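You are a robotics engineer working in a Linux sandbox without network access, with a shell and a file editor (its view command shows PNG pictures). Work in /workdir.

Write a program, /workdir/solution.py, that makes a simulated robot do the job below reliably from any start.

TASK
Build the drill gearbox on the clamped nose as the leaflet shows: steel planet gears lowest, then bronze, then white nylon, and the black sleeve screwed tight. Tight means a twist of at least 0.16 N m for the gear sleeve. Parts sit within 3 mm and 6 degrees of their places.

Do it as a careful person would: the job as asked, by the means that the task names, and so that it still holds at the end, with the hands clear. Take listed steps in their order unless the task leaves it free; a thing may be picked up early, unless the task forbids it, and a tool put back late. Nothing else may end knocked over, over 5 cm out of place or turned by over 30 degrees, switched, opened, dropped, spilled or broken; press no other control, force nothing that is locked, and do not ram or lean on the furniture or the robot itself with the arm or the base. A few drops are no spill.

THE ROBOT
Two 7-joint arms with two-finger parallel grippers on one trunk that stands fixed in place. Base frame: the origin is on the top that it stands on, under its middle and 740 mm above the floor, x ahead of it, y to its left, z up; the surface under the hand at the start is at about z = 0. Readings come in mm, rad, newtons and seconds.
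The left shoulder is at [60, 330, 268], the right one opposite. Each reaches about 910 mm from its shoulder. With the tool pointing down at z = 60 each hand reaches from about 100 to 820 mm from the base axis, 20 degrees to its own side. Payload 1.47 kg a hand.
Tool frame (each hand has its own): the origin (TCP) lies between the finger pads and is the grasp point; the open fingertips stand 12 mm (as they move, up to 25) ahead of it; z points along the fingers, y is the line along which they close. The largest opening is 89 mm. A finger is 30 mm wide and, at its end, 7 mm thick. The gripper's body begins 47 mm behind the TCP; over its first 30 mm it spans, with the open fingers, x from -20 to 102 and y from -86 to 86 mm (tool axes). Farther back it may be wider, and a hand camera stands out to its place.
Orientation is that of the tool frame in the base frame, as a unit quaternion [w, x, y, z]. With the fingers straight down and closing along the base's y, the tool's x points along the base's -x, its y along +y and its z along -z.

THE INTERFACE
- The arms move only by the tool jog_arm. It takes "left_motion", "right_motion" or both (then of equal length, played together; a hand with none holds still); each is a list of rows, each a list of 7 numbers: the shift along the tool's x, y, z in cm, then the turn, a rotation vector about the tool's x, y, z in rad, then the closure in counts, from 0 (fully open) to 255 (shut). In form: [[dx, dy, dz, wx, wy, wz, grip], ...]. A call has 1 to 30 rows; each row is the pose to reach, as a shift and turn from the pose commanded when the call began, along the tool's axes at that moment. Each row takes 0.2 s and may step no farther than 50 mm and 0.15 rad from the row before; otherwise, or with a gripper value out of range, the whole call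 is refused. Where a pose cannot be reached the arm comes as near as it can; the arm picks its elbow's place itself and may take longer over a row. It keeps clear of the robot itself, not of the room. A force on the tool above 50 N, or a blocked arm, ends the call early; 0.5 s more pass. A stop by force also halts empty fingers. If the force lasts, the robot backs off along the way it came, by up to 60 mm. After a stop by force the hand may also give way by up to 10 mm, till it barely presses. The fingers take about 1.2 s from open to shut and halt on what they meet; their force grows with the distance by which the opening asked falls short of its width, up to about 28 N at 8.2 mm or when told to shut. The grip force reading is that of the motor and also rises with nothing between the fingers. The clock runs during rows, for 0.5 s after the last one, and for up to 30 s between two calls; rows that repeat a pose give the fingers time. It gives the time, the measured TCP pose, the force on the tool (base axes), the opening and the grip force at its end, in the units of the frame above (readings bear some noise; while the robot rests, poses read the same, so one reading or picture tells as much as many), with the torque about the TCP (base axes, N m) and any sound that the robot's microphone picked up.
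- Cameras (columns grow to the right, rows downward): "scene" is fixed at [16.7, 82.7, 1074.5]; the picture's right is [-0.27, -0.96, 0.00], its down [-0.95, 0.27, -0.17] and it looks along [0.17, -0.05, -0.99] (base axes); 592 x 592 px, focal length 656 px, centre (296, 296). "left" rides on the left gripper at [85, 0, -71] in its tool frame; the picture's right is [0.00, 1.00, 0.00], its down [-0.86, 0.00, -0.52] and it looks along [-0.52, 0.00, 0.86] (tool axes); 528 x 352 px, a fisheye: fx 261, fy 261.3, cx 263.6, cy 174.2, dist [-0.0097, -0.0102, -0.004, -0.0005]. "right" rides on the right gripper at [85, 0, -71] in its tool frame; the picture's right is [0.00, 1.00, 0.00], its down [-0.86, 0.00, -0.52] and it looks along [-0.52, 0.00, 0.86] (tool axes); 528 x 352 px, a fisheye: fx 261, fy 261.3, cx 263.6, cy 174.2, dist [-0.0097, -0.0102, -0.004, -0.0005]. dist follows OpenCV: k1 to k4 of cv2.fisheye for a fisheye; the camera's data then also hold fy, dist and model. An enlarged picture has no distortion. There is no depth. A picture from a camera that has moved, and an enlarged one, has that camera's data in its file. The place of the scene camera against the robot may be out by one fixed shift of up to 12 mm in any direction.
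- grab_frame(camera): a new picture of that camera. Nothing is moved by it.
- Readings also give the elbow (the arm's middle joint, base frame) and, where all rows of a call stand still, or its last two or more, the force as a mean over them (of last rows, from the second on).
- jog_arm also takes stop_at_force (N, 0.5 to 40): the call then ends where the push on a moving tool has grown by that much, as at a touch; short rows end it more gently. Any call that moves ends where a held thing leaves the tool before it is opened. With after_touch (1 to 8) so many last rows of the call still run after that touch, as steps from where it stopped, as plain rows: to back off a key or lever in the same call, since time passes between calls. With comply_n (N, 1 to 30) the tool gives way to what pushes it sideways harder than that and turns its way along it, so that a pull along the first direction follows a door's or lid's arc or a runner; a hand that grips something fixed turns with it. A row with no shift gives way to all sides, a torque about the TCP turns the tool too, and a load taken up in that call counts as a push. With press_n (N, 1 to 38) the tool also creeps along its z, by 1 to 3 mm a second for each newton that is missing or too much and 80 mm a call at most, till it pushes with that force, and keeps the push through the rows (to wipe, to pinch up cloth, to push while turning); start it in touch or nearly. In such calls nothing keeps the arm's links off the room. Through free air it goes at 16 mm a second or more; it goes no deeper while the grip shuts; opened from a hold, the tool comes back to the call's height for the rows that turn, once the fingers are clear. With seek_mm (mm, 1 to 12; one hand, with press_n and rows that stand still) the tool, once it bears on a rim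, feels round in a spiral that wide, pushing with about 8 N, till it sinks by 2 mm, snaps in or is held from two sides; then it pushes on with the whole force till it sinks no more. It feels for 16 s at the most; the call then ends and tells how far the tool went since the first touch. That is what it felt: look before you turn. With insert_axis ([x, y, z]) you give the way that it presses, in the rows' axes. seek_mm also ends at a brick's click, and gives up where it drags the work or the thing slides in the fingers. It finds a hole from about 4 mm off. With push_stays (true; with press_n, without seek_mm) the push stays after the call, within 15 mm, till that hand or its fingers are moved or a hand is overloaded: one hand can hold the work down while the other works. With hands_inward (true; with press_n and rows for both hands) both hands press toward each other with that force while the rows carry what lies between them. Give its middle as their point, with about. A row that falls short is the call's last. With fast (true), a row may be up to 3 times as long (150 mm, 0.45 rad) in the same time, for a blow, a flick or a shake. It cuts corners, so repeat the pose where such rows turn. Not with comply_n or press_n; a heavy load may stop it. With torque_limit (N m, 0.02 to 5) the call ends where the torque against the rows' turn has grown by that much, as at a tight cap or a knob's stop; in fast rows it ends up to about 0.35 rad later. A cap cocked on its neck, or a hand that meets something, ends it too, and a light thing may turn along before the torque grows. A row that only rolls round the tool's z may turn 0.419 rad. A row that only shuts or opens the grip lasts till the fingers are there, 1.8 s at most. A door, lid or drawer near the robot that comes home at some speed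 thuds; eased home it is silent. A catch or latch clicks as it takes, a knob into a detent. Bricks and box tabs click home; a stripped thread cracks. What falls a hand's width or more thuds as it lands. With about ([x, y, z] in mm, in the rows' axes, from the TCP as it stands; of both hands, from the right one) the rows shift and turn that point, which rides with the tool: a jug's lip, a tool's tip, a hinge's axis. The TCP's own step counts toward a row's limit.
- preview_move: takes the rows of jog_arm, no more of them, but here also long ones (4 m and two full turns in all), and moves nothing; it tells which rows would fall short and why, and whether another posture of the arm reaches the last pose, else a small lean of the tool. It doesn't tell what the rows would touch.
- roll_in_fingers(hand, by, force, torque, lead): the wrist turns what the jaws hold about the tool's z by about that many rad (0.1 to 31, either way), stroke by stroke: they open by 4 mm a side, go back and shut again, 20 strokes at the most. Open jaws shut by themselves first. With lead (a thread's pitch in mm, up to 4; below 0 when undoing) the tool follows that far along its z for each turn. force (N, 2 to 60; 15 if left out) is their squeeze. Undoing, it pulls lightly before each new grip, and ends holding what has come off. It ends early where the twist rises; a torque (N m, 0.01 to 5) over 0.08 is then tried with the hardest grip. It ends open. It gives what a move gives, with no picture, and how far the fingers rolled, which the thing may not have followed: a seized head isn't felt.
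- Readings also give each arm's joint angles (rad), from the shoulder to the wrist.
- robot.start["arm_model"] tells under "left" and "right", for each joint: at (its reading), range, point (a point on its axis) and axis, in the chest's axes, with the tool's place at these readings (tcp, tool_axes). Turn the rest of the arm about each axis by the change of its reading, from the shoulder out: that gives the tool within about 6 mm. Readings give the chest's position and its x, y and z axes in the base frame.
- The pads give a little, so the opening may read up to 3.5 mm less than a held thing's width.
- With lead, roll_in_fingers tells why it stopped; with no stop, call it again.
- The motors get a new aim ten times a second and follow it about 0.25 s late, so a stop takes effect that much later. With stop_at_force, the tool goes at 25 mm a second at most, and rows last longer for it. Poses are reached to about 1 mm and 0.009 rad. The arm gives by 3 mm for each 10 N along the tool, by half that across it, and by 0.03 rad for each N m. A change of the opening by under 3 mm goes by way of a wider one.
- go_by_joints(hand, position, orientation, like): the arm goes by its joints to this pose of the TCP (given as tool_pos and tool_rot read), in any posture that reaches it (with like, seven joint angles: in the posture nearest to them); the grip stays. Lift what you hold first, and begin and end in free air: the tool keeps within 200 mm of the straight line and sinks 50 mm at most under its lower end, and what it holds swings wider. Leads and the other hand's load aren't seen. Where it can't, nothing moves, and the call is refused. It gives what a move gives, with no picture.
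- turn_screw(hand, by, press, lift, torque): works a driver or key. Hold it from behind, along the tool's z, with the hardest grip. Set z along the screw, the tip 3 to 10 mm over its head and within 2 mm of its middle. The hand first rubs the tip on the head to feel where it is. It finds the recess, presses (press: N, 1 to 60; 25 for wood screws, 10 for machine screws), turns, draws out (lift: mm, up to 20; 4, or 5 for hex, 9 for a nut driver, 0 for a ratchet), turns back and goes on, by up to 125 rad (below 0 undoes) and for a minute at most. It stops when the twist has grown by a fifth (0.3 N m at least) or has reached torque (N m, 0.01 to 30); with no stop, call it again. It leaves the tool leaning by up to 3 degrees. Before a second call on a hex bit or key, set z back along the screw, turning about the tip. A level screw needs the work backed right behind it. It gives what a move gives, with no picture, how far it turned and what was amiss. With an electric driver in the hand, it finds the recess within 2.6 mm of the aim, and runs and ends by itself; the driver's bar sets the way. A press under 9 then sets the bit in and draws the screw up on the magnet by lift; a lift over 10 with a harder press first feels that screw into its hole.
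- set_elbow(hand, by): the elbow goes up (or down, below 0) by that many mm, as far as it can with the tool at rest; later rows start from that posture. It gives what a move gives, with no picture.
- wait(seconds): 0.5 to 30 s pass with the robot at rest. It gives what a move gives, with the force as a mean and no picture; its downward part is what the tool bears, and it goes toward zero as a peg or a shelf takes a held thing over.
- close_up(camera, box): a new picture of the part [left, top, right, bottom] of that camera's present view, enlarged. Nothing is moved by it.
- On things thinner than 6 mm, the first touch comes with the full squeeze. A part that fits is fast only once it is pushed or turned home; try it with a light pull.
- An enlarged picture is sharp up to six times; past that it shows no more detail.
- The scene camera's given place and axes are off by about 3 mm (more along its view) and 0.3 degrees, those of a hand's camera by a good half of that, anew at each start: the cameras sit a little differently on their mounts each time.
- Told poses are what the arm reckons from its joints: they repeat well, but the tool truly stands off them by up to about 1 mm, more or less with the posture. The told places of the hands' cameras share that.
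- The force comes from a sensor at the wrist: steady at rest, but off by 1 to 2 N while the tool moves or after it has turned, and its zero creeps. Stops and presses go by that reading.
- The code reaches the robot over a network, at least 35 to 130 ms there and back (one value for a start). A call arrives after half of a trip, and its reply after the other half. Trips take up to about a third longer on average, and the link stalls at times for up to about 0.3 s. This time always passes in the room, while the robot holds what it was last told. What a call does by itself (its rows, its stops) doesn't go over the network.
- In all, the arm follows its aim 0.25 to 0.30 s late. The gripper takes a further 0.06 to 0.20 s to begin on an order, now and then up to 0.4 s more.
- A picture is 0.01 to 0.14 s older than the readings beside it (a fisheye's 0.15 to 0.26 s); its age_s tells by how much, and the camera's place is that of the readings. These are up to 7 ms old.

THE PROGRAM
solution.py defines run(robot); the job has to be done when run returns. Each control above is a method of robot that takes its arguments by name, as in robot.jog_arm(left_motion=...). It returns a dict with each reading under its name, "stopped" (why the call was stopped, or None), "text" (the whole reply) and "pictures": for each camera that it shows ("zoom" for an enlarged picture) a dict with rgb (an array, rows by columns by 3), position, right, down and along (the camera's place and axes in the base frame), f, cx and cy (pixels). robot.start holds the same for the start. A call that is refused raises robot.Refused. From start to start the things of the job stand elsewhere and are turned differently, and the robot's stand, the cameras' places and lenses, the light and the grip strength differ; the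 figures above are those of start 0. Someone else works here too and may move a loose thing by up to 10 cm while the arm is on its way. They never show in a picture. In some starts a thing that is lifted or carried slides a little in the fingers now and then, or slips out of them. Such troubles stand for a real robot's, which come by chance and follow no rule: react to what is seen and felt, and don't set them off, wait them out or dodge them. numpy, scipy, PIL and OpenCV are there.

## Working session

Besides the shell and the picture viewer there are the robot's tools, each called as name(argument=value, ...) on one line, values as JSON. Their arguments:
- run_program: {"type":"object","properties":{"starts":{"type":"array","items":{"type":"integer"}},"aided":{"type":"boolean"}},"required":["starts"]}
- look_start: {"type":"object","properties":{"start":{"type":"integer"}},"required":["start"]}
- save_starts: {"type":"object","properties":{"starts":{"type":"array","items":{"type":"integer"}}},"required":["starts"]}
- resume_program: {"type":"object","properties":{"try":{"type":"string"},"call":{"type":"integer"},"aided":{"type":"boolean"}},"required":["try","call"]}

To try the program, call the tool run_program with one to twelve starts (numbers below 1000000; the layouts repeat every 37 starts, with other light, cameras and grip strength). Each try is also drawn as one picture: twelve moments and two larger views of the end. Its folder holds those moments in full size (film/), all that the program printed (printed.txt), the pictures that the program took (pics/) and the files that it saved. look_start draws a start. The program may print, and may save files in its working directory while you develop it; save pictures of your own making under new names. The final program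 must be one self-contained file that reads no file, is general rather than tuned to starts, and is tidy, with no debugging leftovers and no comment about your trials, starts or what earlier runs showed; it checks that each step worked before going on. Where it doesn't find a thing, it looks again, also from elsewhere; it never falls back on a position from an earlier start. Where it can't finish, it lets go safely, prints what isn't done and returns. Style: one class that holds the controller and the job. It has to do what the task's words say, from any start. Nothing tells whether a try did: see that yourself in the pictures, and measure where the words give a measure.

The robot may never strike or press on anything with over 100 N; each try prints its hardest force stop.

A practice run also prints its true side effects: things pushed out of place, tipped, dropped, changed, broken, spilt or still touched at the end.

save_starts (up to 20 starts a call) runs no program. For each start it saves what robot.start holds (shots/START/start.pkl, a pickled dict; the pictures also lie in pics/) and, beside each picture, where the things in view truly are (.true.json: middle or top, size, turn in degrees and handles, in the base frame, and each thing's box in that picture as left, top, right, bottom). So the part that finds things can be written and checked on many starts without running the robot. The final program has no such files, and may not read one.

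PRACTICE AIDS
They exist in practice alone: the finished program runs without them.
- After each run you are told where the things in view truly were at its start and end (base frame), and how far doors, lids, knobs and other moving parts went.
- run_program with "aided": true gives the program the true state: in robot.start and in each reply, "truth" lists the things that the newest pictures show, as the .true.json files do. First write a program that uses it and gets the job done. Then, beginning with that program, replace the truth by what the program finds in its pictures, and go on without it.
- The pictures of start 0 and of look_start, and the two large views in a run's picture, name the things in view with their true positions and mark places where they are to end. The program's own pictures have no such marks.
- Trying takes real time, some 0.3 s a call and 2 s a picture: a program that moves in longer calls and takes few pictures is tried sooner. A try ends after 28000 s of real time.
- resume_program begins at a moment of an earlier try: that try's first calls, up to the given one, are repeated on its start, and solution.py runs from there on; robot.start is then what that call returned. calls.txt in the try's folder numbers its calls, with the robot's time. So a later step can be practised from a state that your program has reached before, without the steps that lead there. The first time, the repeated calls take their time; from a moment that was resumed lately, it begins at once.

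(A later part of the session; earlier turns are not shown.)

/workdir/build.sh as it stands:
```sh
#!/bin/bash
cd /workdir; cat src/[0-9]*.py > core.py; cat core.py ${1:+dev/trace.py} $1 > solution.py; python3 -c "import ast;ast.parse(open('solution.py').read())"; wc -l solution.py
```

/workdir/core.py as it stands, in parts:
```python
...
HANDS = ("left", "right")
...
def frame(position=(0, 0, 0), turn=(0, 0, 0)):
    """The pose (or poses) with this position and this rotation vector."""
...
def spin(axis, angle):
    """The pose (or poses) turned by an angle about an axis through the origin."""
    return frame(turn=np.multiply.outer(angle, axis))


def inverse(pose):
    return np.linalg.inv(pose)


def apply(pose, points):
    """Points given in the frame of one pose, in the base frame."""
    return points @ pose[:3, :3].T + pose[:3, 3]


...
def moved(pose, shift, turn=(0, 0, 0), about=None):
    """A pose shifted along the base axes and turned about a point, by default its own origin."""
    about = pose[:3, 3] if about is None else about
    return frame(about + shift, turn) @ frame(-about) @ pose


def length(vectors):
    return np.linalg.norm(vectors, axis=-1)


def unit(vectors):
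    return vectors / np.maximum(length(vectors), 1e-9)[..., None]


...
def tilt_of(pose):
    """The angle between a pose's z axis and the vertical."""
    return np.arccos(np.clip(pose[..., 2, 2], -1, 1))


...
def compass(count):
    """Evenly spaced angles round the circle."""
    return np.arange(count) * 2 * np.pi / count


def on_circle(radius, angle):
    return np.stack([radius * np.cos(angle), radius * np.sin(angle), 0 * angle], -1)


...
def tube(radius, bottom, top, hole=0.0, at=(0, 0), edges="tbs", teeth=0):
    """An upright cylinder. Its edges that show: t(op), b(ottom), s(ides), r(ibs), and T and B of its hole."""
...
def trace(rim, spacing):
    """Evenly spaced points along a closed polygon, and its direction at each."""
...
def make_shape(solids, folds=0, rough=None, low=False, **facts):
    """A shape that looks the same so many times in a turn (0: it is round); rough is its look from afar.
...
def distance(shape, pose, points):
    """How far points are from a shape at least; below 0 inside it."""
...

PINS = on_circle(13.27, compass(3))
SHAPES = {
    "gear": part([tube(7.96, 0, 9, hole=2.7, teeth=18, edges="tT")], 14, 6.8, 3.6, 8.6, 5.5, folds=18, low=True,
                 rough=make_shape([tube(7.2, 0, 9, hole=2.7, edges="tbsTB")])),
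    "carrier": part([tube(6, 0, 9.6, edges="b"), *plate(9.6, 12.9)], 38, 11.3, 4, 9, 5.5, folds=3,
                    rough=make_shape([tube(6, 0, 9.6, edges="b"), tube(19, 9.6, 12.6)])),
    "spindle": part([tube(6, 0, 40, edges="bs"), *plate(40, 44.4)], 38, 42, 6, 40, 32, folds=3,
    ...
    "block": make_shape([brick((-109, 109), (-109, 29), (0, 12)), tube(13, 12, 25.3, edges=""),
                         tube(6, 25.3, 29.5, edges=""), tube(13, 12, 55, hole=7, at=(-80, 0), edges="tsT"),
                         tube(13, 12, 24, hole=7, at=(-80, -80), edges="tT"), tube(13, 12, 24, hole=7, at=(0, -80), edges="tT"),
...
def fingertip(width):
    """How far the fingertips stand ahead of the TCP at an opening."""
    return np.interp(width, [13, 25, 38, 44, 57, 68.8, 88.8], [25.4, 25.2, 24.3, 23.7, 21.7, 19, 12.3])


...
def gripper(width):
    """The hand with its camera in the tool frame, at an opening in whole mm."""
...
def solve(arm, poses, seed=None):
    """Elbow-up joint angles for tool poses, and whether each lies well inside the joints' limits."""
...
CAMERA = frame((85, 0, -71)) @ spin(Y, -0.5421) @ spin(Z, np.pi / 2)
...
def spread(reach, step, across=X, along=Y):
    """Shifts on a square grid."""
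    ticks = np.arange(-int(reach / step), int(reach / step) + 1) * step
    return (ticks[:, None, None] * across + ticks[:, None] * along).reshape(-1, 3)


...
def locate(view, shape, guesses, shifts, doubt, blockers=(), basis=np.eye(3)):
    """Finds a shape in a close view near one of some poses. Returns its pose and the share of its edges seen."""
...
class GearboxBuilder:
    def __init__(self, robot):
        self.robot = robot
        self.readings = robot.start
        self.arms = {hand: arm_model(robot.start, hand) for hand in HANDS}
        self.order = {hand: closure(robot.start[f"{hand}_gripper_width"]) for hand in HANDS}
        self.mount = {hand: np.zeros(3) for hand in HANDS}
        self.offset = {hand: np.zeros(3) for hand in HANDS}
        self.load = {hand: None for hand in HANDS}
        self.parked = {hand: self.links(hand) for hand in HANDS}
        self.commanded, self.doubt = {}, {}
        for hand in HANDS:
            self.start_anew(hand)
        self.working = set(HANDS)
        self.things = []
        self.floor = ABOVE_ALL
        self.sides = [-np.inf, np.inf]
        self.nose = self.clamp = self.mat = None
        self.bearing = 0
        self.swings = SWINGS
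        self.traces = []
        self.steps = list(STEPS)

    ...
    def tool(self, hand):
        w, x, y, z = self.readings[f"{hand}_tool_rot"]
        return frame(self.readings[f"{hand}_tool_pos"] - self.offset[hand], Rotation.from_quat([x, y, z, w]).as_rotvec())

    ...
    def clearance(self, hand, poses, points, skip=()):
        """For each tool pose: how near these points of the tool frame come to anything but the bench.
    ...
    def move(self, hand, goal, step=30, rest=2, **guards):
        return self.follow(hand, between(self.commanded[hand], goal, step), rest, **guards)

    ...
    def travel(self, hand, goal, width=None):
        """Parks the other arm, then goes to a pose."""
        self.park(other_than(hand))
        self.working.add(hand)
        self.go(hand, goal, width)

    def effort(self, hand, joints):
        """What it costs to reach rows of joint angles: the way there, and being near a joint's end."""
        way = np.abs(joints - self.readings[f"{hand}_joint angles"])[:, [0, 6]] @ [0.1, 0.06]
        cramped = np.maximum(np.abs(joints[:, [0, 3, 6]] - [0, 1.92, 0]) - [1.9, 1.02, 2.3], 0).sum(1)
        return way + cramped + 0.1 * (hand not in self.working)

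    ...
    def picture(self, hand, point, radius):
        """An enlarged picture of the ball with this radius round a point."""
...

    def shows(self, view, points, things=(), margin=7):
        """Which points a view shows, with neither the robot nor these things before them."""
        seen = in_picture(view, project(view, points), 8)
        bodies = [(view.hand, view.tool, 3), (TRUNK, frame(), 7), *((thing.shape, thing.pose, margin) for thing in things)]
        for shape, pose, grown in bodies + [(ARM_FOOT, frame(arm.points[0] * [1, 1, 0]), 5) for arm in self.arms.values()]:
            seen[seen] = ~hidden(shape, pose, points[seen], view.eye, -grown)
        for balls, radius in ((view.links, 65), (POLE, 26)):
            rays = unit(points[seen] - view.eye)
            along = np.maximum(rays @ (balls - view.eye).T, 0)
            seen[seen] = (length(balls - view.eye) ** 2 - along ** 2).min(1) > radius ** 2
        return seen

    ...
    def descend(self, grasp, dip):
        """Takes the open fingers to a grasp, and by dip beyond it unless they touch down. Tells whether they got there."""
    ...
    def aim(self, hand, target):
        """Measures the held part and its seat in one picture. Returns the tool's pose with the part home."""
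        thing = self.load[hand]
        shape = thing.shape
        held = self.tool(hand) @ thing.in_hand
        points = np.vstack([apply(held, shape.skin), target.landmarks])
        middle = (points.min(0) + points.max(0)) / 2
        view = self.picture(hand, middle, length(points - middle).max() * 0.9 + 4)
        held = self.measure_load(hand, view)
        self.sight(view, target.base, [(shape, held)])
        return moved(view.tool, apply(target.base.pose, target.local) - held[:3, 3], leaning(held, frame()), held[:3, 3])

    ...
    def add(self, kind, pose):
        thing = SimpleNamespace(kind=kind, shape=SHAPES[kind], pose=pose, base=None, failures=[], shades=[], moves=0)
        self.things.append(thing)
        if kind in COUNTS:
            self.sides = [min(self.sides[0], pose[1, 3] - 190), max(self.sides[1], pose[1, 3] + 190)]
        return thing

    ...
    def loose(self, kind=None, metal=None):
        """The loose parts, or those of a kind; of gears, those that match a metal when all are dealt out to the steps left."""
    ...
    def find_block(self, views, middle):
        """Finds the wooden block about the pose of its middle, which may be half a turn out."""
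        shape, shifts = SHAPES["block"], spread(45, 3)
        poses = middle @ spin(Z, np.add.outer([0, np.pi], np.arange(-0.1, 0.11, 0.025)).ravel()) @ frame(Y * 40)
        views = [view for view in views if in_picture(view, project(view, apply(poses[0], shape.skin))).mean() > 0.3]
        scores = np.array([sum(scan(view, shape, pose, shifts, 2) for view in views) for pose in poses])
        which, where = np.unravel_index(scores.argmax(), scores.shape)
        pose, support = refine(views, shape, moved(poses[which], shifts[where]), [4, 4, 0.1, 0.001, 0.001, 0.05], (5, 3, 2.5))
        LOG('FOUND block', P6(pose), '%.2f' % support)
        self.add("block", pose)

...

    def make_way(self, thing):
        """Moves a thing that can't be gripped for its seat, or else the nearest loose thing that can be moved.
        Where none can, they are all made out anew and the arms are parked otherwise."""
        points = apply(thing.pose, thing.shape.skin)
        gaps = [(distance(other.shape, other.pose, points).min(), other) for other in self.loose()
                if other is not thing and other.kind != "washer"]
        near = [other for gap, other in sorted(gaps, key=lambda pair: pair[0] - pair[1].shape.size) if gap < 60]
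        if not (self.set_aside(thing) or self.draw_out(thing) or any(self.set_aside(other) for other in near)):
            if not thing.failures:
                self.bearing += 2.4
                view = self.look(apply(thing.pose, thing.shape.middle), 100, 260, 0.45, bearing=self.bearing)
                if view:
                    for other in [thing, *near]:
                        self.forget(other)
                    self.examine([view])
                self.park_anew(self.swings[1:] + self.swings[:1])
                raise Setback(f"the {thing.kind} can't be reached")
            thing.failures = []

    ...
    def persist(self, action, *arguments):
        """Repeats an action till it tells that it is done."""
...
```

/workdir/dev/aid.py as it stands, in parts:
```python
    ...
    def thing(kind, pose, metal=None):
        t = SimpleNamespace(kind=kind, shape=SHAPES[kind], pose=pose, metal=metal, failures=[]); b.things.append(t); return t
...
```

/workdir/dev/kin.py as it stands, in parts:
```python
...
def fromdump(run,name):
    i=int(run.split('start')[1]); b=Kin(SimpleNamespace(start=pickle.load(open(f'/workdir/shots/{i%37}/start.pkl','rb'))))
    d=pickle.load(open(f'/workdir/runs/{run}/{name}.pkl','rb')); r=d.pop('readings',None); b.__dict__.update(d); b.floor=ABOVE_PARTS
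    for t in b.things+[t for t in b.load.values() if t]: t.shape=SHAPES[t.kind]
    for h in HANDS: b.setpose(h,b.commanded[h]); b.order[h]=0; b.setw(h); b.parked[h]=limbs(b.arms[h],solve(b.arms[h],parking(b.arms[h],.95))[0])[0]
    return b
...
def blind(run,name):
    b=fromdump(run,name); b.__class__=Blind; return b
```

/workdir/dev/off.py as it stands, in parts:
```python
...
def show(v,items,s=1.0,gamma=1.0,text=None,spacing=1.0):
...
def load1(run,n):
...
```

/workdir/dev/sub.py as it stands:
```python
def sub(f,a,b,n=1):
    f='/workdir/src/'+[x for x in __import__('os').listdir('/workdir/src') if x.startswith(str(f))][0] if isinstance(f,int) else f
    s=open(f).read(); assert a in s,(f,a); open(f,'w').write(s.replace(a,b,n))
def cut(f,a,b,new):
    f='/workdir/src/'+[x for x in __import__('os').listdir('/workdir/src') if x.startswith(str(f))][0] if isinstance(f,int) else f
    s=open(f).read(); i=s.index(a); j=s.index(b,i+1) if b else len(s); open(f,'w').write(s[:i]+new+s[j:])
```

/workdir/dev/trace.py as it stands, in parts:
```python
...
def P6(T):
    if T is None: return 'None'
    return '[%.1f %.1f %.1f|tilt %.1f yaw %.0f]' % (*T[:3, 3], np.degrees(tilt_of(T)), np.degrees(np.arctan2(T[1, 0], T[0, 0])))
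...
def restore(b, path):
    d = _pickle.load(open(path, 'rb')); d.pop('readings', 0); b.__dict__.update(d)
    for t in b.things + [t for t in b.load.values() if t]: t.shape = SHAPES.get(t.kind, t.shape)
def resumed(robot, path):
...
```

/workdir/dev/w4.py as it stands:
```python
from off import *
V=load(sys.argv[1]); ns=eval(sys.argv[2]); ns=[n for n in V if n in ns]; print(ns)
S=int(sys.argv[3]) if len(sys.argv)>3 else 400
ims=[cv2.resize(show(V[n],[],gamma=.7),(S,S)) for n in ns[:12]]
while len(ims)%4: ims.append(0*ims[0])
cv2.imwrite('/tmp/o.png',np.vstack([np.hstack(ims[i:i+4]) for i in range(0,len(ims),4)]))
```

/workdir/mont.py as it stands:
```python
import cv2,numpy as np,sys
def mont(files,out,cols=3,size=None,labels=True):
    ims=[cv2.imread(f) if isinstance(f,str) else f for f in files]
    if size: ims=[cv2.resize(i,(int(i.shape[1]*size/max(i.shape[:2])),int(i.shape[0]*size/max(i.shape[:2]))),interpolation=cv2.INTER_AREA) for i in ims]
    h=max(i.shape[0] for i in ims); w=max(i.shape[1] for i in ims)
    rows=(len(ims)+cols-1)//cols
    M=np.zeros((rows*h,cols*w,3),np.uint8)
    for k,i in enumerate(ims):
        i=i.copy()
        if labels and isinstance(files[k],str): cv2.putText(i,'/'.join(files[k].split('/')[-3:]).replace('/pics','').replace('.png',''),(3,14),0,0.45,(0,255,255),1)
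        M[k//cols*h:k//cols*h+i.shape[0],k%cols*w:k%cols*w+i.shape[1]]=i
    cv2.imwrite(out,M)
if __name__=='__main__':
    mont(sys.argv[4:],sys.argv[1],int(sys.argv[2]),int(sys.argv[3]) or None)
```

```bash
cd /workdir && ./py w4.py 052_start16 "[31,50,58,79]" 520; cat src/4_vision.py
```

```text
[31, 50, 58, 79]
# ---------------------------------------------------------------- seeing

CAMERA = frame((85, 0, -71)) @ spin(Y, -0.5421) @ spin(Z, np.pi / 2)
BODY_MARGIN = 8
WAY_MARGIN = 14


def make_view(picture, tool, correction, width):
    """A picture with its camera's data, the tool's pose and the fingers' opening."""
    axes = np.array([picture["right"], picture["down"], picture["along"]])
    return SimpleNamespace(rgb=np.float32(picture["rgb"]), eye=picture["position"] + correction, axes=axes,
                           f=picture["f"], centre=np.array([picture["cx"], picture["cy"]]) - 0.5,
                           tool=tool, hand=gripper(round(width)), fields={})


def project(view, points):
    local = (points - view.eye) @ view.axes.T
    return local[..., :2] / np.maximum(local[..., 2:], 1) * view.f + view.centre


def scale_at(view, point):
    """Pixels to a millimetre at a point."""
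    return view.f / max((point - view.eye) @ view.axes[2], 1)


def in_picture(view, pixels, border=2):
    return ((pixels > border) & (pixels < np.array(view.rgb.shape[1::-1]) - 1 - border)).all(-1)


def pick_pixels(image, pixels):
    """An image's values at pixels; beyond it, those at its border."""
    columns, rows = (np.clip(pixels[..., k] + 0.5, 0, image.shape[1 - k] - 1).astype(np.int32) for k in (0, 1))
    return image[rows, columns]


def edge_field(view, blur):
    """For each pixel, the edge's direction (its doubled angle, as a complex number), long where it is distinct."""
    blur = 1.4 ** max(round(np.log(blur) / np.log(1.4)), -1)
    if blur not in view.fields:
        tone = cv2.GaussianBlur(np.log(view.rgb + 20), (0, 0), blur)
        across, down = (cv2.Sobel(tone, cv2.CV_32F, 1 - k, k, scale=np.hypot(blur, 1) / 8) for k in (0, 1))
        xx, yy, xy = ((a * b).sum(-1) for a, b in ((across, across), (down, down), (across, down)))
        field = (xx - yy + 2j * xy) / (xx + yy + 0.06 ** 2)
        view.fields[blur] = np.pad(field[1:-1, 1:-1], 1).astype(np.complex64)
    return view.fields[blur]


def busy_at(view, points):
    """Whether a view has sharp edges about each of some points."""
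    scale = scale_at(view, points.reshape(-1, 3).mean(0))
    edges = np.float32(np.abs(edge_field(view, 0.8 * scale)) > 0.6)
    return pick_pixels(cv2.blur(edges, (round(4.5 * scale),) * 2), project(view, points)) > 0.25


def rim_points(shape, spacing):
    """Points on the shape's top and bottom edges, with the edges' directions."""
    if spacing not in shape.traced:
        lines = [np.hstack(trace(rim + Z * level, spacing)) for solid in shape.solids
                 for mark, level in (("t", solid.top), ("b", solid.bottom)) for rim, marks in zip(solid.rims, (mark, mark.upper()))
                 if marks in solid.edges]
        for solid in (solid for solid in shape.solids if "r" in solid.edges):
            lines += [np.hstack([solid.rims[0] + Z * level, np.tile(Z, (len(solid.rims[0]), 1))])
                      for level in np.linspace(solid.bottom, solid.top, 5)[1:-1]]
        shape.traced[spacing] = np.vstack([np.zeros((0, 6)), *lines])
    return shape.traced[spacing]


def outline(view, shape, pose, spacing, blockers=()):
    """The points of a shape's edges that a view shows, and each edge's normal in the picture."""
    eye = apply(inverse(pose), view.eye)
    lines = [rim_points(shape, spacing)]
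    for solid in shape.solids:
        if "s" in solid.edges:
            rays = (solid.rims[0] - eye) @ [1, 1j, 0]
            bearings = np.angle(rays / rays.mean())
            count = int((solid.top - solid.bottom) / spacing) + 1
            levels = solid.bottom + (np.arange(count) + 0.5) * (solid.top - solid.bottom) / count
            if np.ptp(bearings) < 2:
                lines += [np.column_stack([np.tile(solid.rims[0][k, :2], (count, 1)), levels, np.tile(Z, (count, 1))])
                          for k in (bearings.argmin(), bearings.argmax())]
    lines = np.vstack(lines)
    points, directions = apply(pose, lines[:, :3]), lines[:, 3:] @ pose[:3, :3].T
    pixels = project(view, points)
    tangents = project(view, points + 0.1 * directions) - pixels
    seen = ~hidden(shape, pose, points, view.eye, 0.15) & (length(tangents) > 0.025 * scale_at(view, pose[:3, 3]))
    for other, place in blockers:
        seen[seen] = ~hidden(other, place, points[seen], view.eye, 0.15)
    return points[seen], unit(tangents[seen]) @ [[0, -1], [1, 0]]


def scan(view, shape, pose, shifts, grain, blockers=()):
    """How well a shape's edges match a view, for each shift of its pose; grain is the misfit borne, in mm."""
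    points, normals = outline(view, shape, pose, max(round(shape.size / 7, 1), 0.8), blockers)
    field = edge_field(view, grain * scale_at(view, pose[:3, 3]))
    local = np.float32((points - view.eye) @ view.axes.T) + np.float32(shifts @ view.axes.T)[:, None]
    pixels = local[..., :2] / local[..., 2:] * np.float32(view.f) + np.float32(view.centre)
    return (pick_pixels(field, pixels) @ np.complex64((normals @ [1, -1j]) ** 2)).real / max(len(points), 20)


def edge_offsets(view, points, normals, reach):
    """How far along its normal the picture's edge lies from each point (mm), how that changes as the
    point moves, how distinct the edge is, and toward which side it gets darker."""
    local = (points - view.eye) @ view.axes.T
    scale = view.f / local[:, 2]
    span = max(reach * scale.mean(), 1.5)
    blur = max(0.6, round(span / 6))
    if ("smooth", blur) not in view.fields:
        view.fields["smooth", blur] = cv2.GaussianBlur(view.rgb, (0, 0), blur)
    step = span / 8
    offsets = np.arange(-10, 11) * step
    pixels = project(view, points)
    grid = np.float32(pixels[:, None] + normals[:, None] * offsets[:, None])
    lead = np.float32(normals[:, None] * max(step, 0.7))
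    ahead, behind = (cv2.remap(view.fields["smooth", blur], grid + sign * lead, None, cv2.INTER_LINEAR) for sign in (1, -1))
    contrast = length(ahead - behind) / np.sqrt(length(ahead + behind) + 60)
    agreement = (pick_pixels(edge_field(view, blur), grid) * (normals @ [1, -1j])[:, None] ** 2).real
    before, here, after = contrast[:, :-2], contrast[:, 1:-1], contrast[:, 2:]
    merit = (here > before) * (here >= after) * np.maximum(agreement[:, 1:-1], 0) * np.sqrt(here) / (1 + (offsets[1:-1] / span) ** 2)
    best = (np.arange(len(points)), merit.argmax(1))
    peak = 0.5 * (before - after)[best] / np.minimum((before - 2 * here + after)[best], -1e-6)
    distinct = (merit[best] > 0) * np.maximum(agreement[:, 1:-1][best], 0) * in_picture(view, pixels, span + 2)
    slopes = np.column_stack([normals, -(normals * local[:, :2]).sum(1) / local[:, 2]]) @ view.axes
    darker = ((behind - ahead).sum(-1) / (behind + ahead + 1).sum(-1))[:, 1:-1][best]
    return (offsets[1:-1][best[1]] + np.clip(peak, -1, 1) * step) / scale, slopes, distinct, np.tanh(6 * darker) / scale


def refine(views, shape, pose, doubt, reaches, blockers=(), basis=np.eye(3), expected=None):
    """Fits a shape's pose to the edges in views. Returns it with the share of its edges that are there.

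    doubt is how far it may be from the expected pose: three shifts and three turns, along the axes of
    basis. Bright faces bleed a little into dark ones; by how much is fitted along with the pose.
    """
    expected = pose if expected is None else expected
    axes = block_diag(basis, basis, 1)
    stiffness = axes @ np.diag(1 / np.square([*doubt, 0.3])) @ axes.T
    support = 0.0
    for reach in reaches:
        middle, rows = apply(pose, shape.middle), []
        for view in views:
            points, normals = outline(view, shape, pose, max(round(shape.size / 25, 1), 0.3), [*blockers, (view.hand, view.tool)])
            if len(points):
                offsets, slopes, distinct, darker = edge_offsets(view, points, normals, reach)
                rows.append(np.column_stack([slopes, np.cross(points - middle, slopes), darker, offsets, distinct]))
        if not rows:
            return pose, 0.0
        slopes, offsets, distinct = np.hsplit(np.vstack(rows), [7, 8])
        noise = max(reach / 4, 0.6 / scale_at(views[0], middle))
        gone = np.array([*(middle - apply(expected, shape.middle)), *leaning(expected, pose), 0])
        step = np.zeros((7, 1))
        for widen in (4, 2, 1, 1):
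            weights = distinct / (1 + ((offsets - slopes @ step) / (noise * widen)) ** 2)
            pull = slopes.T * weights.T * 60 / max(len(slopes), 60) / noise ** 2
            step = np.linalg.solve(pull @ slopes + stiffness, pull @ offsets - stiffness @ gone[:, None])
        pose = moved(pose, step[:3, 0], step[3:6, 0], middle)
        support = float((np.minimum(2 * distinct, 1) * (np.abs(offsets - slopes @ step) < 2 * noise)).sum() / max(len(slopes), 60))
    return pose, support


def spread(reach, step, across=X, along=Y):
    """Shifts on a square grid."""
    ticks = np.arange(-int(reach / step), int(reach / step) + 1) * step
    return (ticks[:, None, None] * across + ticks[:, None] * along).reshape(-1, 3)


def best_match(view, shape, poses, shifts, grain, blockers=()):
    """The best of some poses at the best of some shifts, with its score."""
    scores = np.array([scan(view, shape, pose, shifts, grain, blockers) for pose in poses])
    which, where = np.unravel_index(scores.argmax(), scores.shape)
    return moved(poses[which], shifts[where]), float(scores.max())


def looks(shape, pose):
    """The shape by which a part in a pose is made out, and the simpler one by which it is first looked for."""
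    if shape is SHAPES["gear"] and abs(pose[2, 2]) < 0.4:
        shape = GEAR_ON_EDGE
    elif shape is SHAPES["carrier"] and pose[2, 2] < -0.7:
        shape = CARRIER_ON_PINS
    return shape, shape.rough or shape


def locate(view, shape, guesses, shifts, doubt, blockers=(), basis=np.eye(3)):
    """Finds a shape in a close view near one of some poses. Returns its pose and the share of its edges seen."""
    cover = [*blockers, (view.hand, view.tool)]
    shape, rough = looks(shape, guesses[0])
    pose, _ = best_match(view, rough, guesses, shifts, 0.7, cover)
    reaches = (2, 1.2, 0.7, 0.4, 0.3)
    if shape is GEAR_ON_EDGE:
        swung = [moved(pose, [0, 0, 0], Z * swing, apply(pose, shape.middle)) for swing in np.arange(-0.3, 0.31, 0.06)]
        pose, _ = best_match(view, rough, swung, spread(1.5, 0.5), 0.4, cover)
    if shape.folds > 2:
        toothed = shape.folds > 3
        count, grain = (6, 0.25) if toothed else (20, 0.6)
        turned = pose @ spin(Z, compass(count) / shape.folds)
        pose, _ = best_match(view, shape, turned, spread(5 * grain, grain, *view.axes[:2]), grain, cover)
        reaches = (0.5, 0.4, 0.3, 0.2) if toothed else reaches
    return refine([view], shape, pose, doubt, reaches, blockers, basis, guesses[0])


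# ---------------------------------------------------------------- maps of the bench

CELL = 4
BENCH = np.stack(np.meshgrid(np.arange(-160.0, 720, CELL), np.arange(-720.0, 720, CELL), 0, indexing="ij"), -1)[:, :, 0]


def cover(wanted, reach, least):
    """The middles of patches of the bench that take in its wanted cells, but for those with fewer than least."""
    wanted, spots, side = wanted.copy(), [], 2 * round(reach / CELL) + 1

    def around(cell):
        return np.abs(BENCH - cell).max(-1) < side * CELL / 2

    while wanted.any():
        counts = cv2.boxFilter(np.float32(wanted), -1, (side, side), normalize=False, borderType=cv2.BORDER_CONSTANT)
        first = around(BENCH[wanted][BENCH[wanted][:, 1].argmin()])
        patch = wanted & around(BENCH[first][counts[first].argmax()])
        cells = BENCH[patch]
        if len(cells) >= least:
            spots.append(cells[length(cells - (cells.min(0) + cells.max(0)) / 2).argmin()])
        wanted &= ~patch
    return spots


def wooden(rgb):
    red, green, blue = np.moveaxis(rgb, -1, 0)
    return (red > 1.12 * green) & (red < 1.6 * green) & (green > 1.22 * blue)


def pad(mask, reach):
    """A mask grown by so many cells (or shrunk, below 0)."""
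    return ndimage.distance_transform_edt(~mask) <= reach if reach > 0 else ndimage.distance_transform_edt(mask) > -reach


def hull_of_largest(mask):
    labels = ndimage.label(mask)[0]
    largest = labels == np.bincount(labels[mask], minlength=1).argmax()
    corners = cv2.convexHull(np.argwhere(largest)[:, ::-1].astype(np.int32))
    return cv2.fillConvexPoly(np.zeros(mask.shape, np.uint8), corners, 1) > 0


def rectangles(votes, xs, ys, margins, turn):
    """Poses at which a rectangle with these limits holds votes above 0, and its margins along x and y hold
    votes below 0, with a score up to 1. It is turned by no more than turn. The best come first."""
    ticks = np.arange(-240.0, 241, CELL)
    grid = np.stack(np.meshgrid(ticks, ticks, 0, indexing="ij"), -1)[:, :, 0]
    angles, scores = np.arange(-turn, turn, 0.025), []
    for angle in angles:
        x, y = np.moveaxis(apply(spin(Z, -angle), grid)[..., :2], -1, 0)
        inside = (x > xs[0]) & (x < xs[1]) & (y > ys[0]) & (y < ys[1])
        beside = ~inside & (x > xs[0] - margins[0]) & (x < xs[1] + margins[1]) & (y > ys[0] - margins[2]) & (y < ys[1] + margins[2])
        scores.append(cv2.filter2D(votes, -1, np.float32(inside / inside.sum() - beside / beside.sum()) / 2, borderType=cv2.BORDER_CONSTANT))
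    best, which = np.max(scores, 0), np.argmax(scores, 0)
    peaks = np.argwhere((best == ndimage.maximum_filter(best, round(1.6 * np.ptp(ys) / CELL))) & (best > 0))
    found = [(float(best[i, j]), frame(BENCH[i, j], Z * angles[which[i, j]])) for i, j in peaks]
    return sorted(found, key=lambda pair: -pair[0])


@lru_cache(maxsize=None)
def rests(kind):
    """The ways in which a kind of thing may rest on the bench, with its middle over the origin."""
    shape, ways = SHAPES[kind], []
    for tilt, count in RESTS.get(kind, [(0, 1)]):
        poses = spin(Z, compass(count)) @ spin(Y, tilt) @ frame(-shape.middle)
        ways.append(frame(-Z * lowest(poses[0], shape.skin)) @ poses)
    return ways


def along_rays(view, points, level):
    """The points at a level that a view shows in line with these."""
    rays = points - view.eye
    return view.eye + rays * ((level - view.eye[2]) / rays[..., 2])[..., None]
```

View /tmp/o.png

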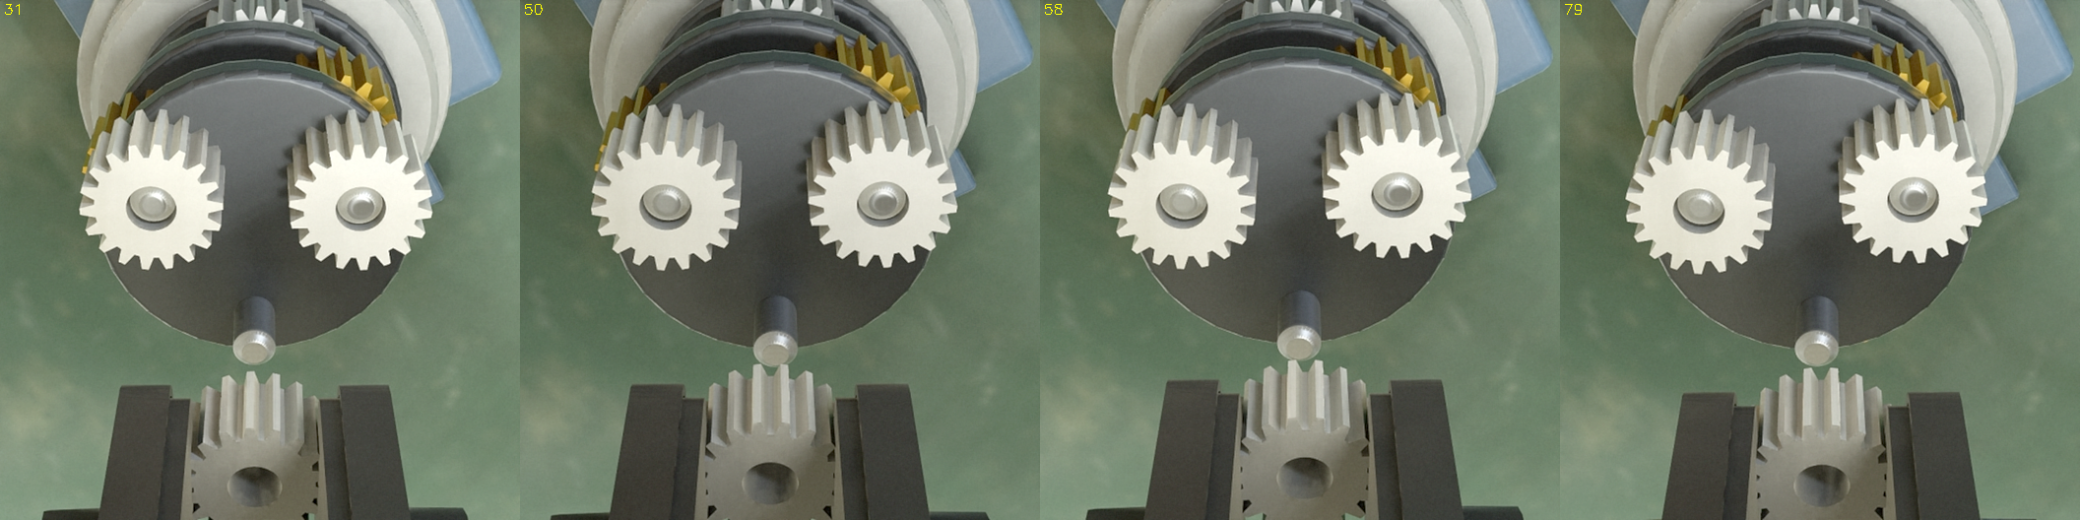

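```bash
cd /workdir && for r in runs/043_* runs/044_* runs/036_*; do echo -n "$r: "; grep "^held gear" $r/log.txt | awk '{printf "%s ", $NF}'; echo -n " | miss "; grep "^insert gear" $r/log.txt | awk '$6>5.5' | wc -l; done; cat > dev/y1.py <<'E'
from off import *
import re as _re
RIB=make_shape([tube(7.96, 0, 9, hole=2.7, teeth=18, edges="tbrT")], folds=18, rough=make_shape([tube(7.2, 0, 9, hole=2.7, edges="tbT")]))
def cases(run):
    L=open(f'/workdir/runs/{run}/log.txt').read().split('\n'); n=0; out=[]
    for i,l in enumerate(L):
        m=_re.match(r'  #(\d+)',l)
        if m: n=int(m[1])
        m=_re.match(r'held gear \[(\S+) (\S+) (\S+)\|.* (\S+)$',l)
        if m:
            ins=[x for x in L[i:i+6] if x.startswith('insert')]
            out.append((n+1,[float(m[k]) for k in (1,2,3)],float(m[4]),ins[0].split()[5] if ins else ''))
    return out
ims=[]
for run in sys.argv[1:]:
    for n,p,s,h in cases(run):
        v=load1(run,n)
        if v is None: continue
        axes=v.tool[:3,:3]; exp=v.tool@frame([p[0]+.6,0,28.6])@spin(X,np.pi); res=[]
        for shape in (SHAPES['gear'],RIB):
            pose,sup=locate(v,shape,[exp],spread(3,.6,axes[:,0],axes[:,1]),[2,2,.3,.03,.06,.3],basis=axes)
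            q=inverse(v.tool)@pose; res.append('[%5.2f %5.2f %5.2f t%.1f] %.2f'%(*q[:3,3],180-np.degrees(tilt_of(q)),sup))
            if s<.6: ims.append(show(v,[(shape,pose)],1,spacing=.3)[300:,130:400])
        print(run,n,p,s,'|',*res,h)
if ims: cv2.imwrite('/tmp/o.png',cv2.resize(np.hstack([np.vstack(ims[k:k+2]) for k in range(0,min(len(ims),8),2)]),None,fx=1.7,fy=1.7))
E
./py y1.py 052_start16 044_start16 044_start28 043_start24
```

```text
runs/043_start18: 0.84 0.78 0.67 0.73 0.77 0.84 0.88 0.82 0.73  | miss 0
runs/043_start21: 0.88 0.87 0.78 0.72 0.86 0.81 0.76 0.74 0.70  | miss 0
runs/043_start24: 0.80 0.74 0.94 0.84 0.87 0.86 0.82 0.76 0.84 0.75  | miss 1
runs/043_start4:  | miss 0
runs/043_start5: 0.78 0.79 0.81 0.80 0.76 0.87 0.81 0.81 0.84 0.86 0.83 0.74  | miss 4
runs/043_start6: 0.79 0.74 0.81 0.68 0.71 0.82 0.78 0.67 0.77  | miss 0
runs/044_start10: 0.87 0.86 0.84 0.83 0.85 0.57 0.66 0.67  | miss 2
runs/044_start14: 0.85 0.86 0.84 0.85 0.90 0.87 0.84 0.75 0.81  | miss 0
runs/044_start16: 0.77 0.85 0.85 0.81 0.78 0.61 0.84 0.65 0.84 0.55 0.84  | miss 3
runs/044_start20: 0.84 0.82 0.87 0.79 0.85  | miss 0
runs/044_start28: 0.83 0.86 0.65 0.79 0.79 0.86 0.60 0.65 0.75  | miss 0
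runs/044_start4: 0.80 0.86 0.83 0.89 0.86 0.83 0.79 0.74 0.79 0.75 0.78  | miss 2
runs/036_start41:  | miss 0
runs/036_start42:  | miss 0
runs/036_start43:  | miss 0
runs/036_start47: 0.79 0.71 0.80  | miss 1
runs/036_start48: 0.71 0.74 0.70 0.86 0.85 0.85 0.62 0.67 0.74 0.81 0.84 0.56  | miss 3
runs/036_start49: 0.89 0.74 0.92 0.80 0.84 0.77 0.84 0.68 0.79  | miss 0
runs/036_start50:  | miss 0
runs/036_start52: 0.84 0.90 0.90 0.90 0.81 0.87 0.86 0.87 0.86 0.84 0.84 0.81  | miss 4
runs/036_start53: 0.88 0.92  | miss 0
runs/036_start55:  | miss 0
runs/036_start56:  | miss 0
runs/036_start57:  | miss 0
052_start16 50 [5.4, -0.4, 28.6] 0.45 | [ 5.43 -0.30 28.55 t0.2] 0.45 [ 5.17 -0.29 28.53 t2.0] 0.30 7.32
052_start16 54 [5.7, 0.3, 28.6] 0.51 | [ 5.68  0.31 28.60 t0.2] 0.50 [ 5.93  0.31 28.43 t0.6] 0.57 6.97
052_start16 79 [6.3, -0.2, 28.7] 0.47 | [ 6.38 -0.24 28.60 t0.4] 0.44 [ 6.62 -0.25 28.48 t0.8] 0.50 2.43
044_start16 239 [7.7, -0.0, 28.4] 0.77 | [ 5.97 -0.05 28.52 t5.0] 0.25 [ 5.65 -0.01 28.53 t3.5] 0.30 2.29
044_start16 258 [14.3, 0.2, 27.8] 0.85 | [12.16  0.27 28.50 t4.7] 0.23 [17.22  1.28 28.67 t0.3] 0.23 7.25
044_start16 262 [14.6, -0.3, 27.8] 0.85 | [17.49  0.05 28.59 t1.0] 0.21 [17.58  0.43 28.64 t0.8] 0.19 7.03
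044_start16 266 [14.6, 0.0, 27.7] 0.81 | [12.33  0.91 28.56 t2.6] 0.19 [11.04  0.33 28.48 t0.5] 0.25 6.79
044_start16 270 [14.4, 0.0, 27.6] 0.78 | [16.95  0.83 28.62 t1.6] 0.20 [16.85  0.48 28.63 t1.7] 0.20 1.88
044_start16 292 [5.8, 0.1, 28.5] 0.61 | [ 5.82  0.06 28.44 t0.2] 0.60 [ 5.87  0.04 28.41 t0.4] 0.65 2.13
044_start16 330 [-0.5, -0.0, 28.4] 0.84 | [-0.53 -0.02 28.43 t0.6] 0.84 [-0.51 -0.02 28.42 t0.6] 0.81 2.49
044_start16 350 [6.1, 0.3, 28.4] 0.65 | [ 6.21  0.31 28.33 t0.2] 0.64 [ 6.29  0.32 28.29 t0.1] 0.67 2.18
044_start16 369 [-5.9, -0.1, 28.4] 0.84 | [-6.03 -0.15 28.45 t0.5] 0.84 [-5.89 -0.14 28.34 t0.6] 0.80 2.69
044_start16 409 [0.7, 0.1, 28.5] 0.55 | [ 0.69  0.11 28.56 t0.3] 0.54 [ 0.78  0.11 28.50 t0.4] 0.57 2.61
044_start16 432 [7.8, -1.5, 28.2] 0.84 | [ 7.68 -1.49 28.32 t0.5] 0.84 [ 7.81 -1.47 28.21 t0.2] 0.79 2.24
044_start28 251 [-0.7, 0.8, 28.3] 0.83 | [-0.70  0.80 28.29 t0.5] 0.83 [-0.58  0.81 28.19 t0.6] 0.81 1.85
044_start28 272 [6.1, 0.3, 27.9] 0.86 | [ 5.79  0.30 28.28 t0.4] 0.86 [ 5.78  0.30 28.29 t0.5] 0.82 2.17
044_start28 294 [7.3, -1.5, 28.4] 0.65 | [ 7.35 -1.48 28.33 t0.3] 0.65 [ 7.44 -1.48 28.26 t0.2] 0.65 2.53
044_start28 334 [-0.9, -0.8, 28.4] 0.79 | [-0.72 -0.77 28.23 t0.3] 0.78 [-0.57 -0.77 28.11 t0.4] 0.78 2.24
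044_start28 353 [8.3, -1.8, 28.2] 0.79 | [ 8.17 -1.85 28.30 t0.4] 0.80 [ 8.23 -1.87 28.25 t0.5] 0.78 2.56
044_start28 395 [-6.9, -2.3, 28.3] 0.86 | [-6.88 -2.30 28.30 t0.5] 0.84 [-6.72 -2.30 28.17 t0.4] 0.82 2.12
044_start28 433 [0.9, -2.2, 28.3] 0.6 | [ 0.68 -2.20 28.48 t0.1] 0.61 [ 0.81 -2.25 28.38 t0.4] 0.62 2.59
044_start28 452 [4.9, -0.8, 28.3] 0.65 | [ 4.55 -0.80 28.67 t1.0] 0.64 [ 4.58 -0.82 28.65 t1.1] 0.67 2.38
044_start28 472 [9.2, 1.1, 28.4] 0.75 | [ 7.99  0.94 28.59 t5.7] 0.29 [ 7.81  1.77 28.57 t2.1] 0.27 2.07
043_start24 126 [-0.4, 0.1, 28.1] 0.8 | [-0.57  0.11 28.31 t0.3] 0.80 [-0.48  0.12 28.24 t0.3] 0.76 2.17
043_start24 145 [5.0, -1.5, 28.3] 0.74 | [ 4.87 -1.52 28.46 t0.7] 0.74 [ 4.88 -1.54 28.45 t0.7] 0.71 2.61
043_start24 166 [7.7, -0.0, 28.0] 0.94 | [ 6.44 -0.06 28.56 t9.3] 0.32 [ 5.86  0.08 28.56 t6.3] 0.32 2.07
043_start24 206 [-1.0, 0.4, 28.7] 0.84 | [-0.68  0.42 28.45 t0.6] 0.83 [-0.58  0.42 28.37 t0.7] 0.82 2.60
043_start24 226 [6.3, 0.1, 28.1] 0.87 | [ 6.22  0.09 28.23 t0.5] 0.87 [ 6.29  0.09 28.17 t0.6] 0.87 6.42
043_start24 230 [6.3, -0.1, 27.8] 0.86 | [ 6.00 -0.06 28.20 t0.4] 0.87 [ 6.14 -0.06 28.08 t0.5] 0.87 2.10
043_start24 250 [5.6, 0.0, 28.5] 0.82 | [ 5.82  0.04 28.29 t0.3] 0.82 [ 5.98  0.05 28.16 t0.2] 0.79 2.55
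043_start24 288 [6.9, -0.0, 28.3] 0.76 | [ 5.68 -0.07 28.56 t4.6] 0.29 [ 5.94 -0.01 28.49 t5.7] 0.33 2.45
043_start24 307 [5.3, 0.1, 28.3] 0.84 | [ 5.25  0.07 28.35 t0.5] 0.84 [ 5.30  0.06 28.31 t0.5] 0.83 2.41
043_start24 327 [7.6, -0.2, 29.2] 0.75 | [ 8.16 -0.17 28.62 t0.2] 0.74 [ 8.32 -0.20 28.48 t0.4] 0.77 2.78
```

View /tmp/o.png

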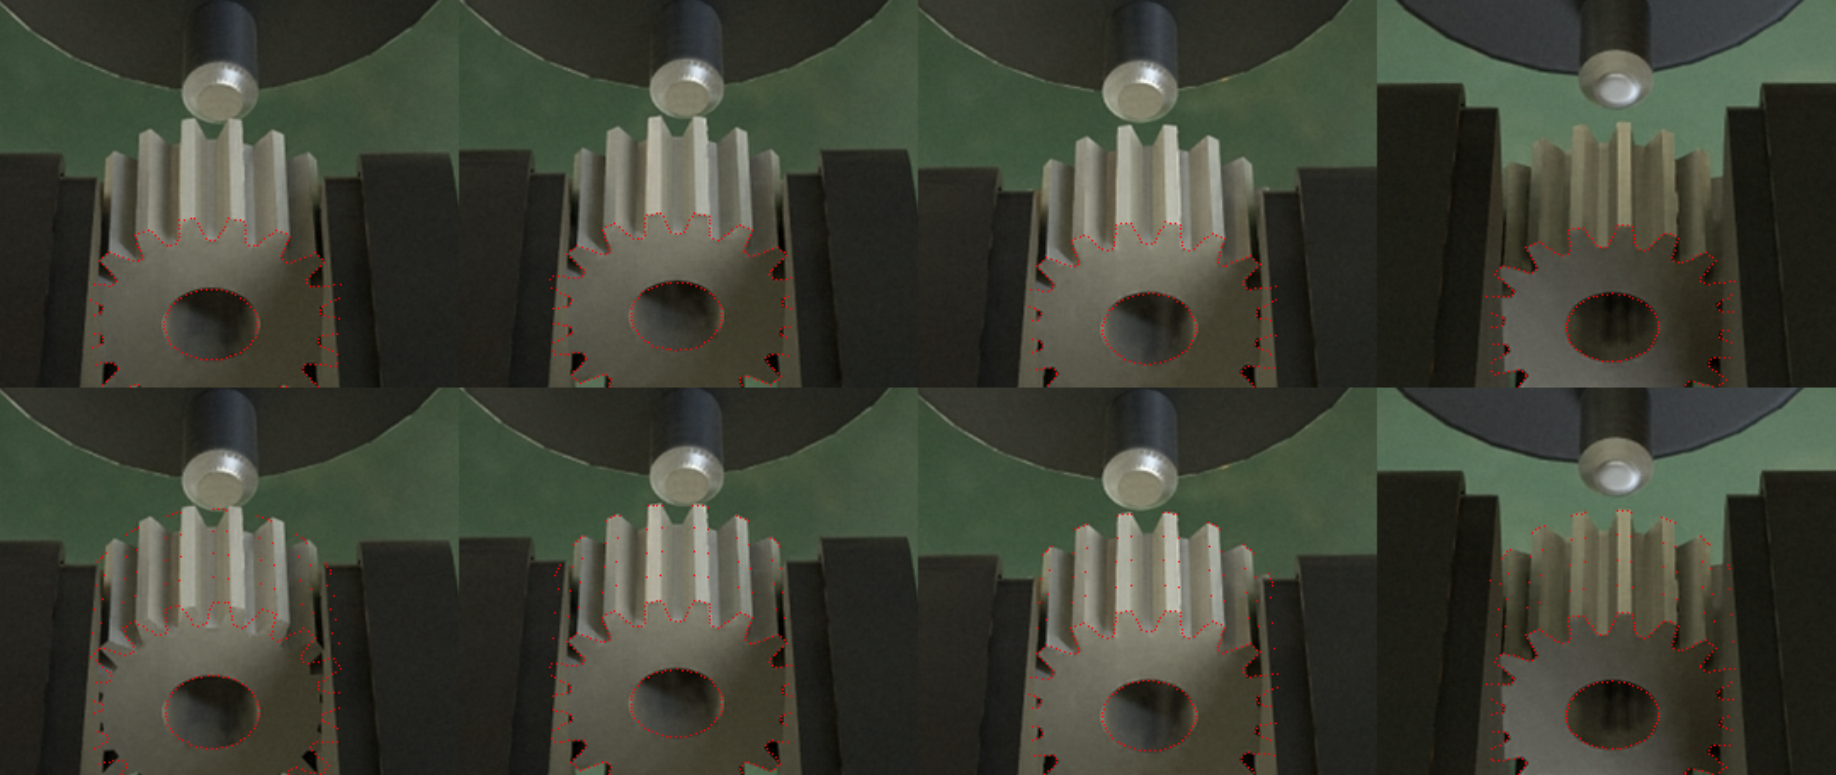

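```bash
cd /workdir && cat > dev/ed.py <<'E'
from sub import *
sub(6,'''    def shows(self, view, points''','''    def picture_of(self, hand, points):
        """An enlarged picture that takes in some points."""
        eye = apply(self.tool(hand), CAMERA[:3, 3])
        rays = 130 * unit(points - eye)
        middle = (rays.min(0) + rays.max(0)) / 2
        return self.picture(hand, eye + middle, length(rays - middle).max() + 2)

    def shows(self, view, points''')
sub(7,'''        held = self.tool(hand) @ thing.in_hand
        points = np.vstack([apply(held, shape.skin), target.landmarks])
        middle = (points.min(0) + points.max(0)) / 2
        view = self.picture(hand, middle, length(points - middle).max() * 0.9 + 4)
''','''        view = self.picture_of(hand, np.vstack([apply(self.tool(hand) @ thing.in_hand, shape.skin), target.landmarks]))
''')
sub(6,'self.nose = self.clamp = self.mat = None','self.nose = self.clamp = self.block = self.mat = None')
sub(8,'        self.add("block", pose)','        self.block = self.add("block", pose)')
sub(9,'''    def make_way(self, thing):''','''    def shift_block(self, thing):
        """Draws the wooden block a little away from a thing that it hems in, by its tall post; twice at the most."""
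        block, middle = self.block, apply(thing.pose, thing.shape.middle)
        shift = max(on_circle(14, compass(24)), key=lambda shift: distance(block.shape, block.pose, middle - shift))
        room = self.room(apply(block.pose, block.shape.skin) + shift, [block, *self.loose()]).min()
        if block.moves > 1 or room < 3 or not 5 < distance(block.shape, block.pose, middle) < 45:
            return
        post = SimpleNamespace(shape=POST, pose=block.pose @ frame(-80 * X))
        tools = frame(apply(post.pose, Z * (46 + fingertip(26)))) @ spin(Z, compass(24)) @ spin(X, np.pi)
        choices = []
        for hand in HANDS:
            joints, reached = solve(self.arms[hand], tools)
            gaps = np.min([self.clearance(hand, frame(way) @ tools, gripper(40).coarse) for way in (0 * Z, shift, Z * 40)], 0)
            choices += [(self.effort(hand, joints)[k] - gaps[k] / 10, hand, k) for k in np.flatnonzero(reached & (gaps > 2))]
        if not choices:
            return
        _, hand, k = min(choices)
        grasp = SimpleNamespace(hand=hand, tool=tools[k], standoff=moved(tools[k], Z * 40), opening=40)
        self.travel(hand, grasp.standoff, grasp.opening)
        if self.descend(grasp, 0):
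            self.grip(hand, -1)
            self.move(hand, moved(self.commanded[hand], shift), step=4, stop_at_force=12)
            shift = (self.tool(hand) - grasp.tool)[:3, 3] * [1, 1, 0]
            self.grip(hand, grasp.opening)
            for other in self.loose():
                other.pose = moved(other.pose, shift * (distance(block.shape, block.pose, apply(other.pose, other.shape.skin)).min() < 2))
            block.pose, block.moves = moved(block.pose, shift), block.moves + 1
        self.move(hand, moved(self.tool(hand), Z * 40))

    def make_way(self, thing):'''.replace('''        post = SimpleNamespace(shape=POST, pose=block.pose @ frame(-80 * X))
''','').replace('apply(post.pose, Z * (46 + fingertip(26)))','apply(block.pose, POST + Z * (46 + fingertip(26)))'))
sub(2,'''PINS = on_circle''','''POST = -80 * X
PINS = on_circle''')
sub(2,'hole=7, at=(-80, 0), edges="tsT"','hole=7, at=POST, edges="tsT"')
sub(9,'''Where none can, they are all made out anew and the arms are parked otherwise."""''','''Where none can, the block is shifted, they are all made out anew and the arms are parked otherwise."""''')
sub(9,'''            if not thing.failures:
                self.bearing += 2.4
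''','''            if not thing.failures:
                self.shift_block(thing)
                self.bearing += 2.4
''')
E
./py ed.py && python3 - <<'E'
for f in ('/workdir/dev/kin.py','/workdir/dev/trace.py'):
    s=open(f).read()
    if 'kin' in f: s=s.replace("    for t in b.things+[t","    b.block=[t for t in b.things if t.kind=='block'][0]\n    for t in b.things+[t")
    else: s=s.replace("b.__dict__.update(d)\n","b.__dict__.update(d); b.block = [t for t in b.things if t.kind == 'block'][0]\n")
    open(f,'w').write(s)
E
./build.sh dev/full.py; python3 dev/names.py core.py; cat > dev/y2.py <<'E'
from kin import *
class B2(Blind):
    def look(self,*a,**k): return None
    def follow(self,hand,poses,rest=0,**g):
        if g: print('  guarded',hand,P6(list(poses)[-1]@spin(X,np.pi)))
        return super().follow(hand,poses,rest,**g)
    def grip(self,hand,width):
        self.wanted=getattr(self,'wanted',26); super().grip(hand,width)
    def tried(self,*a): return super().tried(*a)
for run,name in (('044_start20','s07'),('044_start14','s07')):
    b=blind(run,name); b.__class__=B2
    t=time.time(); b.persist(b.fit,*b.steps[0]); print('done',time.time()-t,P6(b.block.pose))
E
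./py y2.py
```

```text
2064 solution.py
unused []
no such attr set() unused methods set()
Trying again: the gear can't be reached.
SETBACK the gear can't be reached
Trying again: the gear can't be reached.
SETBACK the gear can't be reached
  guarded left [189.18 -249.92 71.16|tilt 0.0 yaw 0.0]
  guarded left [203.18 -249.92 71.16|tilt 0.0 yaw 0.0]
Trying again: the gear can't be reached.
SETBACK the gear can't be reached
Trying again: the gear can't be reached.
SETBACK the gear can't be reached
  guarded left [142.03 -272.35 26.77|tilt 17.2 yaw 45.0]
  guarded left [106.03 -209.99 27.47|tilt 17.2 yaw 45.0]
  guarded left [95.51 -220.32 29.43|tilt 14.9 yaw 44.9]
  guarded left [233.53 -116.70 111.79|tilt 15.0 yaw -168.4]
insert gear release 2.5 height 2.50 [7.76 -0.00 28.35|tilt 165.0 yaw 42.6]
done 80.35644435882568 [282.95 -243.91 0.03|tilt 0.0 yaw 4.3]
  guarded left [104.53 -195.85 62.88|tilt 14.8 yaw 45.0]
  guarded left [145.56 -80.93 60.85|tilt 15.0 yaw 63.1]
  guarded left [82.45 -241.86 26.77|tilt 17.2 yaw 75.0]
  guarded left [131.31 -224.08 27.47|tilt 17.2 yaw 75.0]
  guarded left [127.53 -237.29 29.44|tilt 14.9 yaw 59.9]
  guarded left [208.92 -225.44 111.79|tilt 15.0 yaw 37.3]
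insert gear release 2.5 height 2.50 [7.76 0.00 28.35|tilt 165.0 yaw 53.3]
done 33.48041749000549 [290.02 -379.76 0.02|tilt 0.0 yaw 7.0]
```

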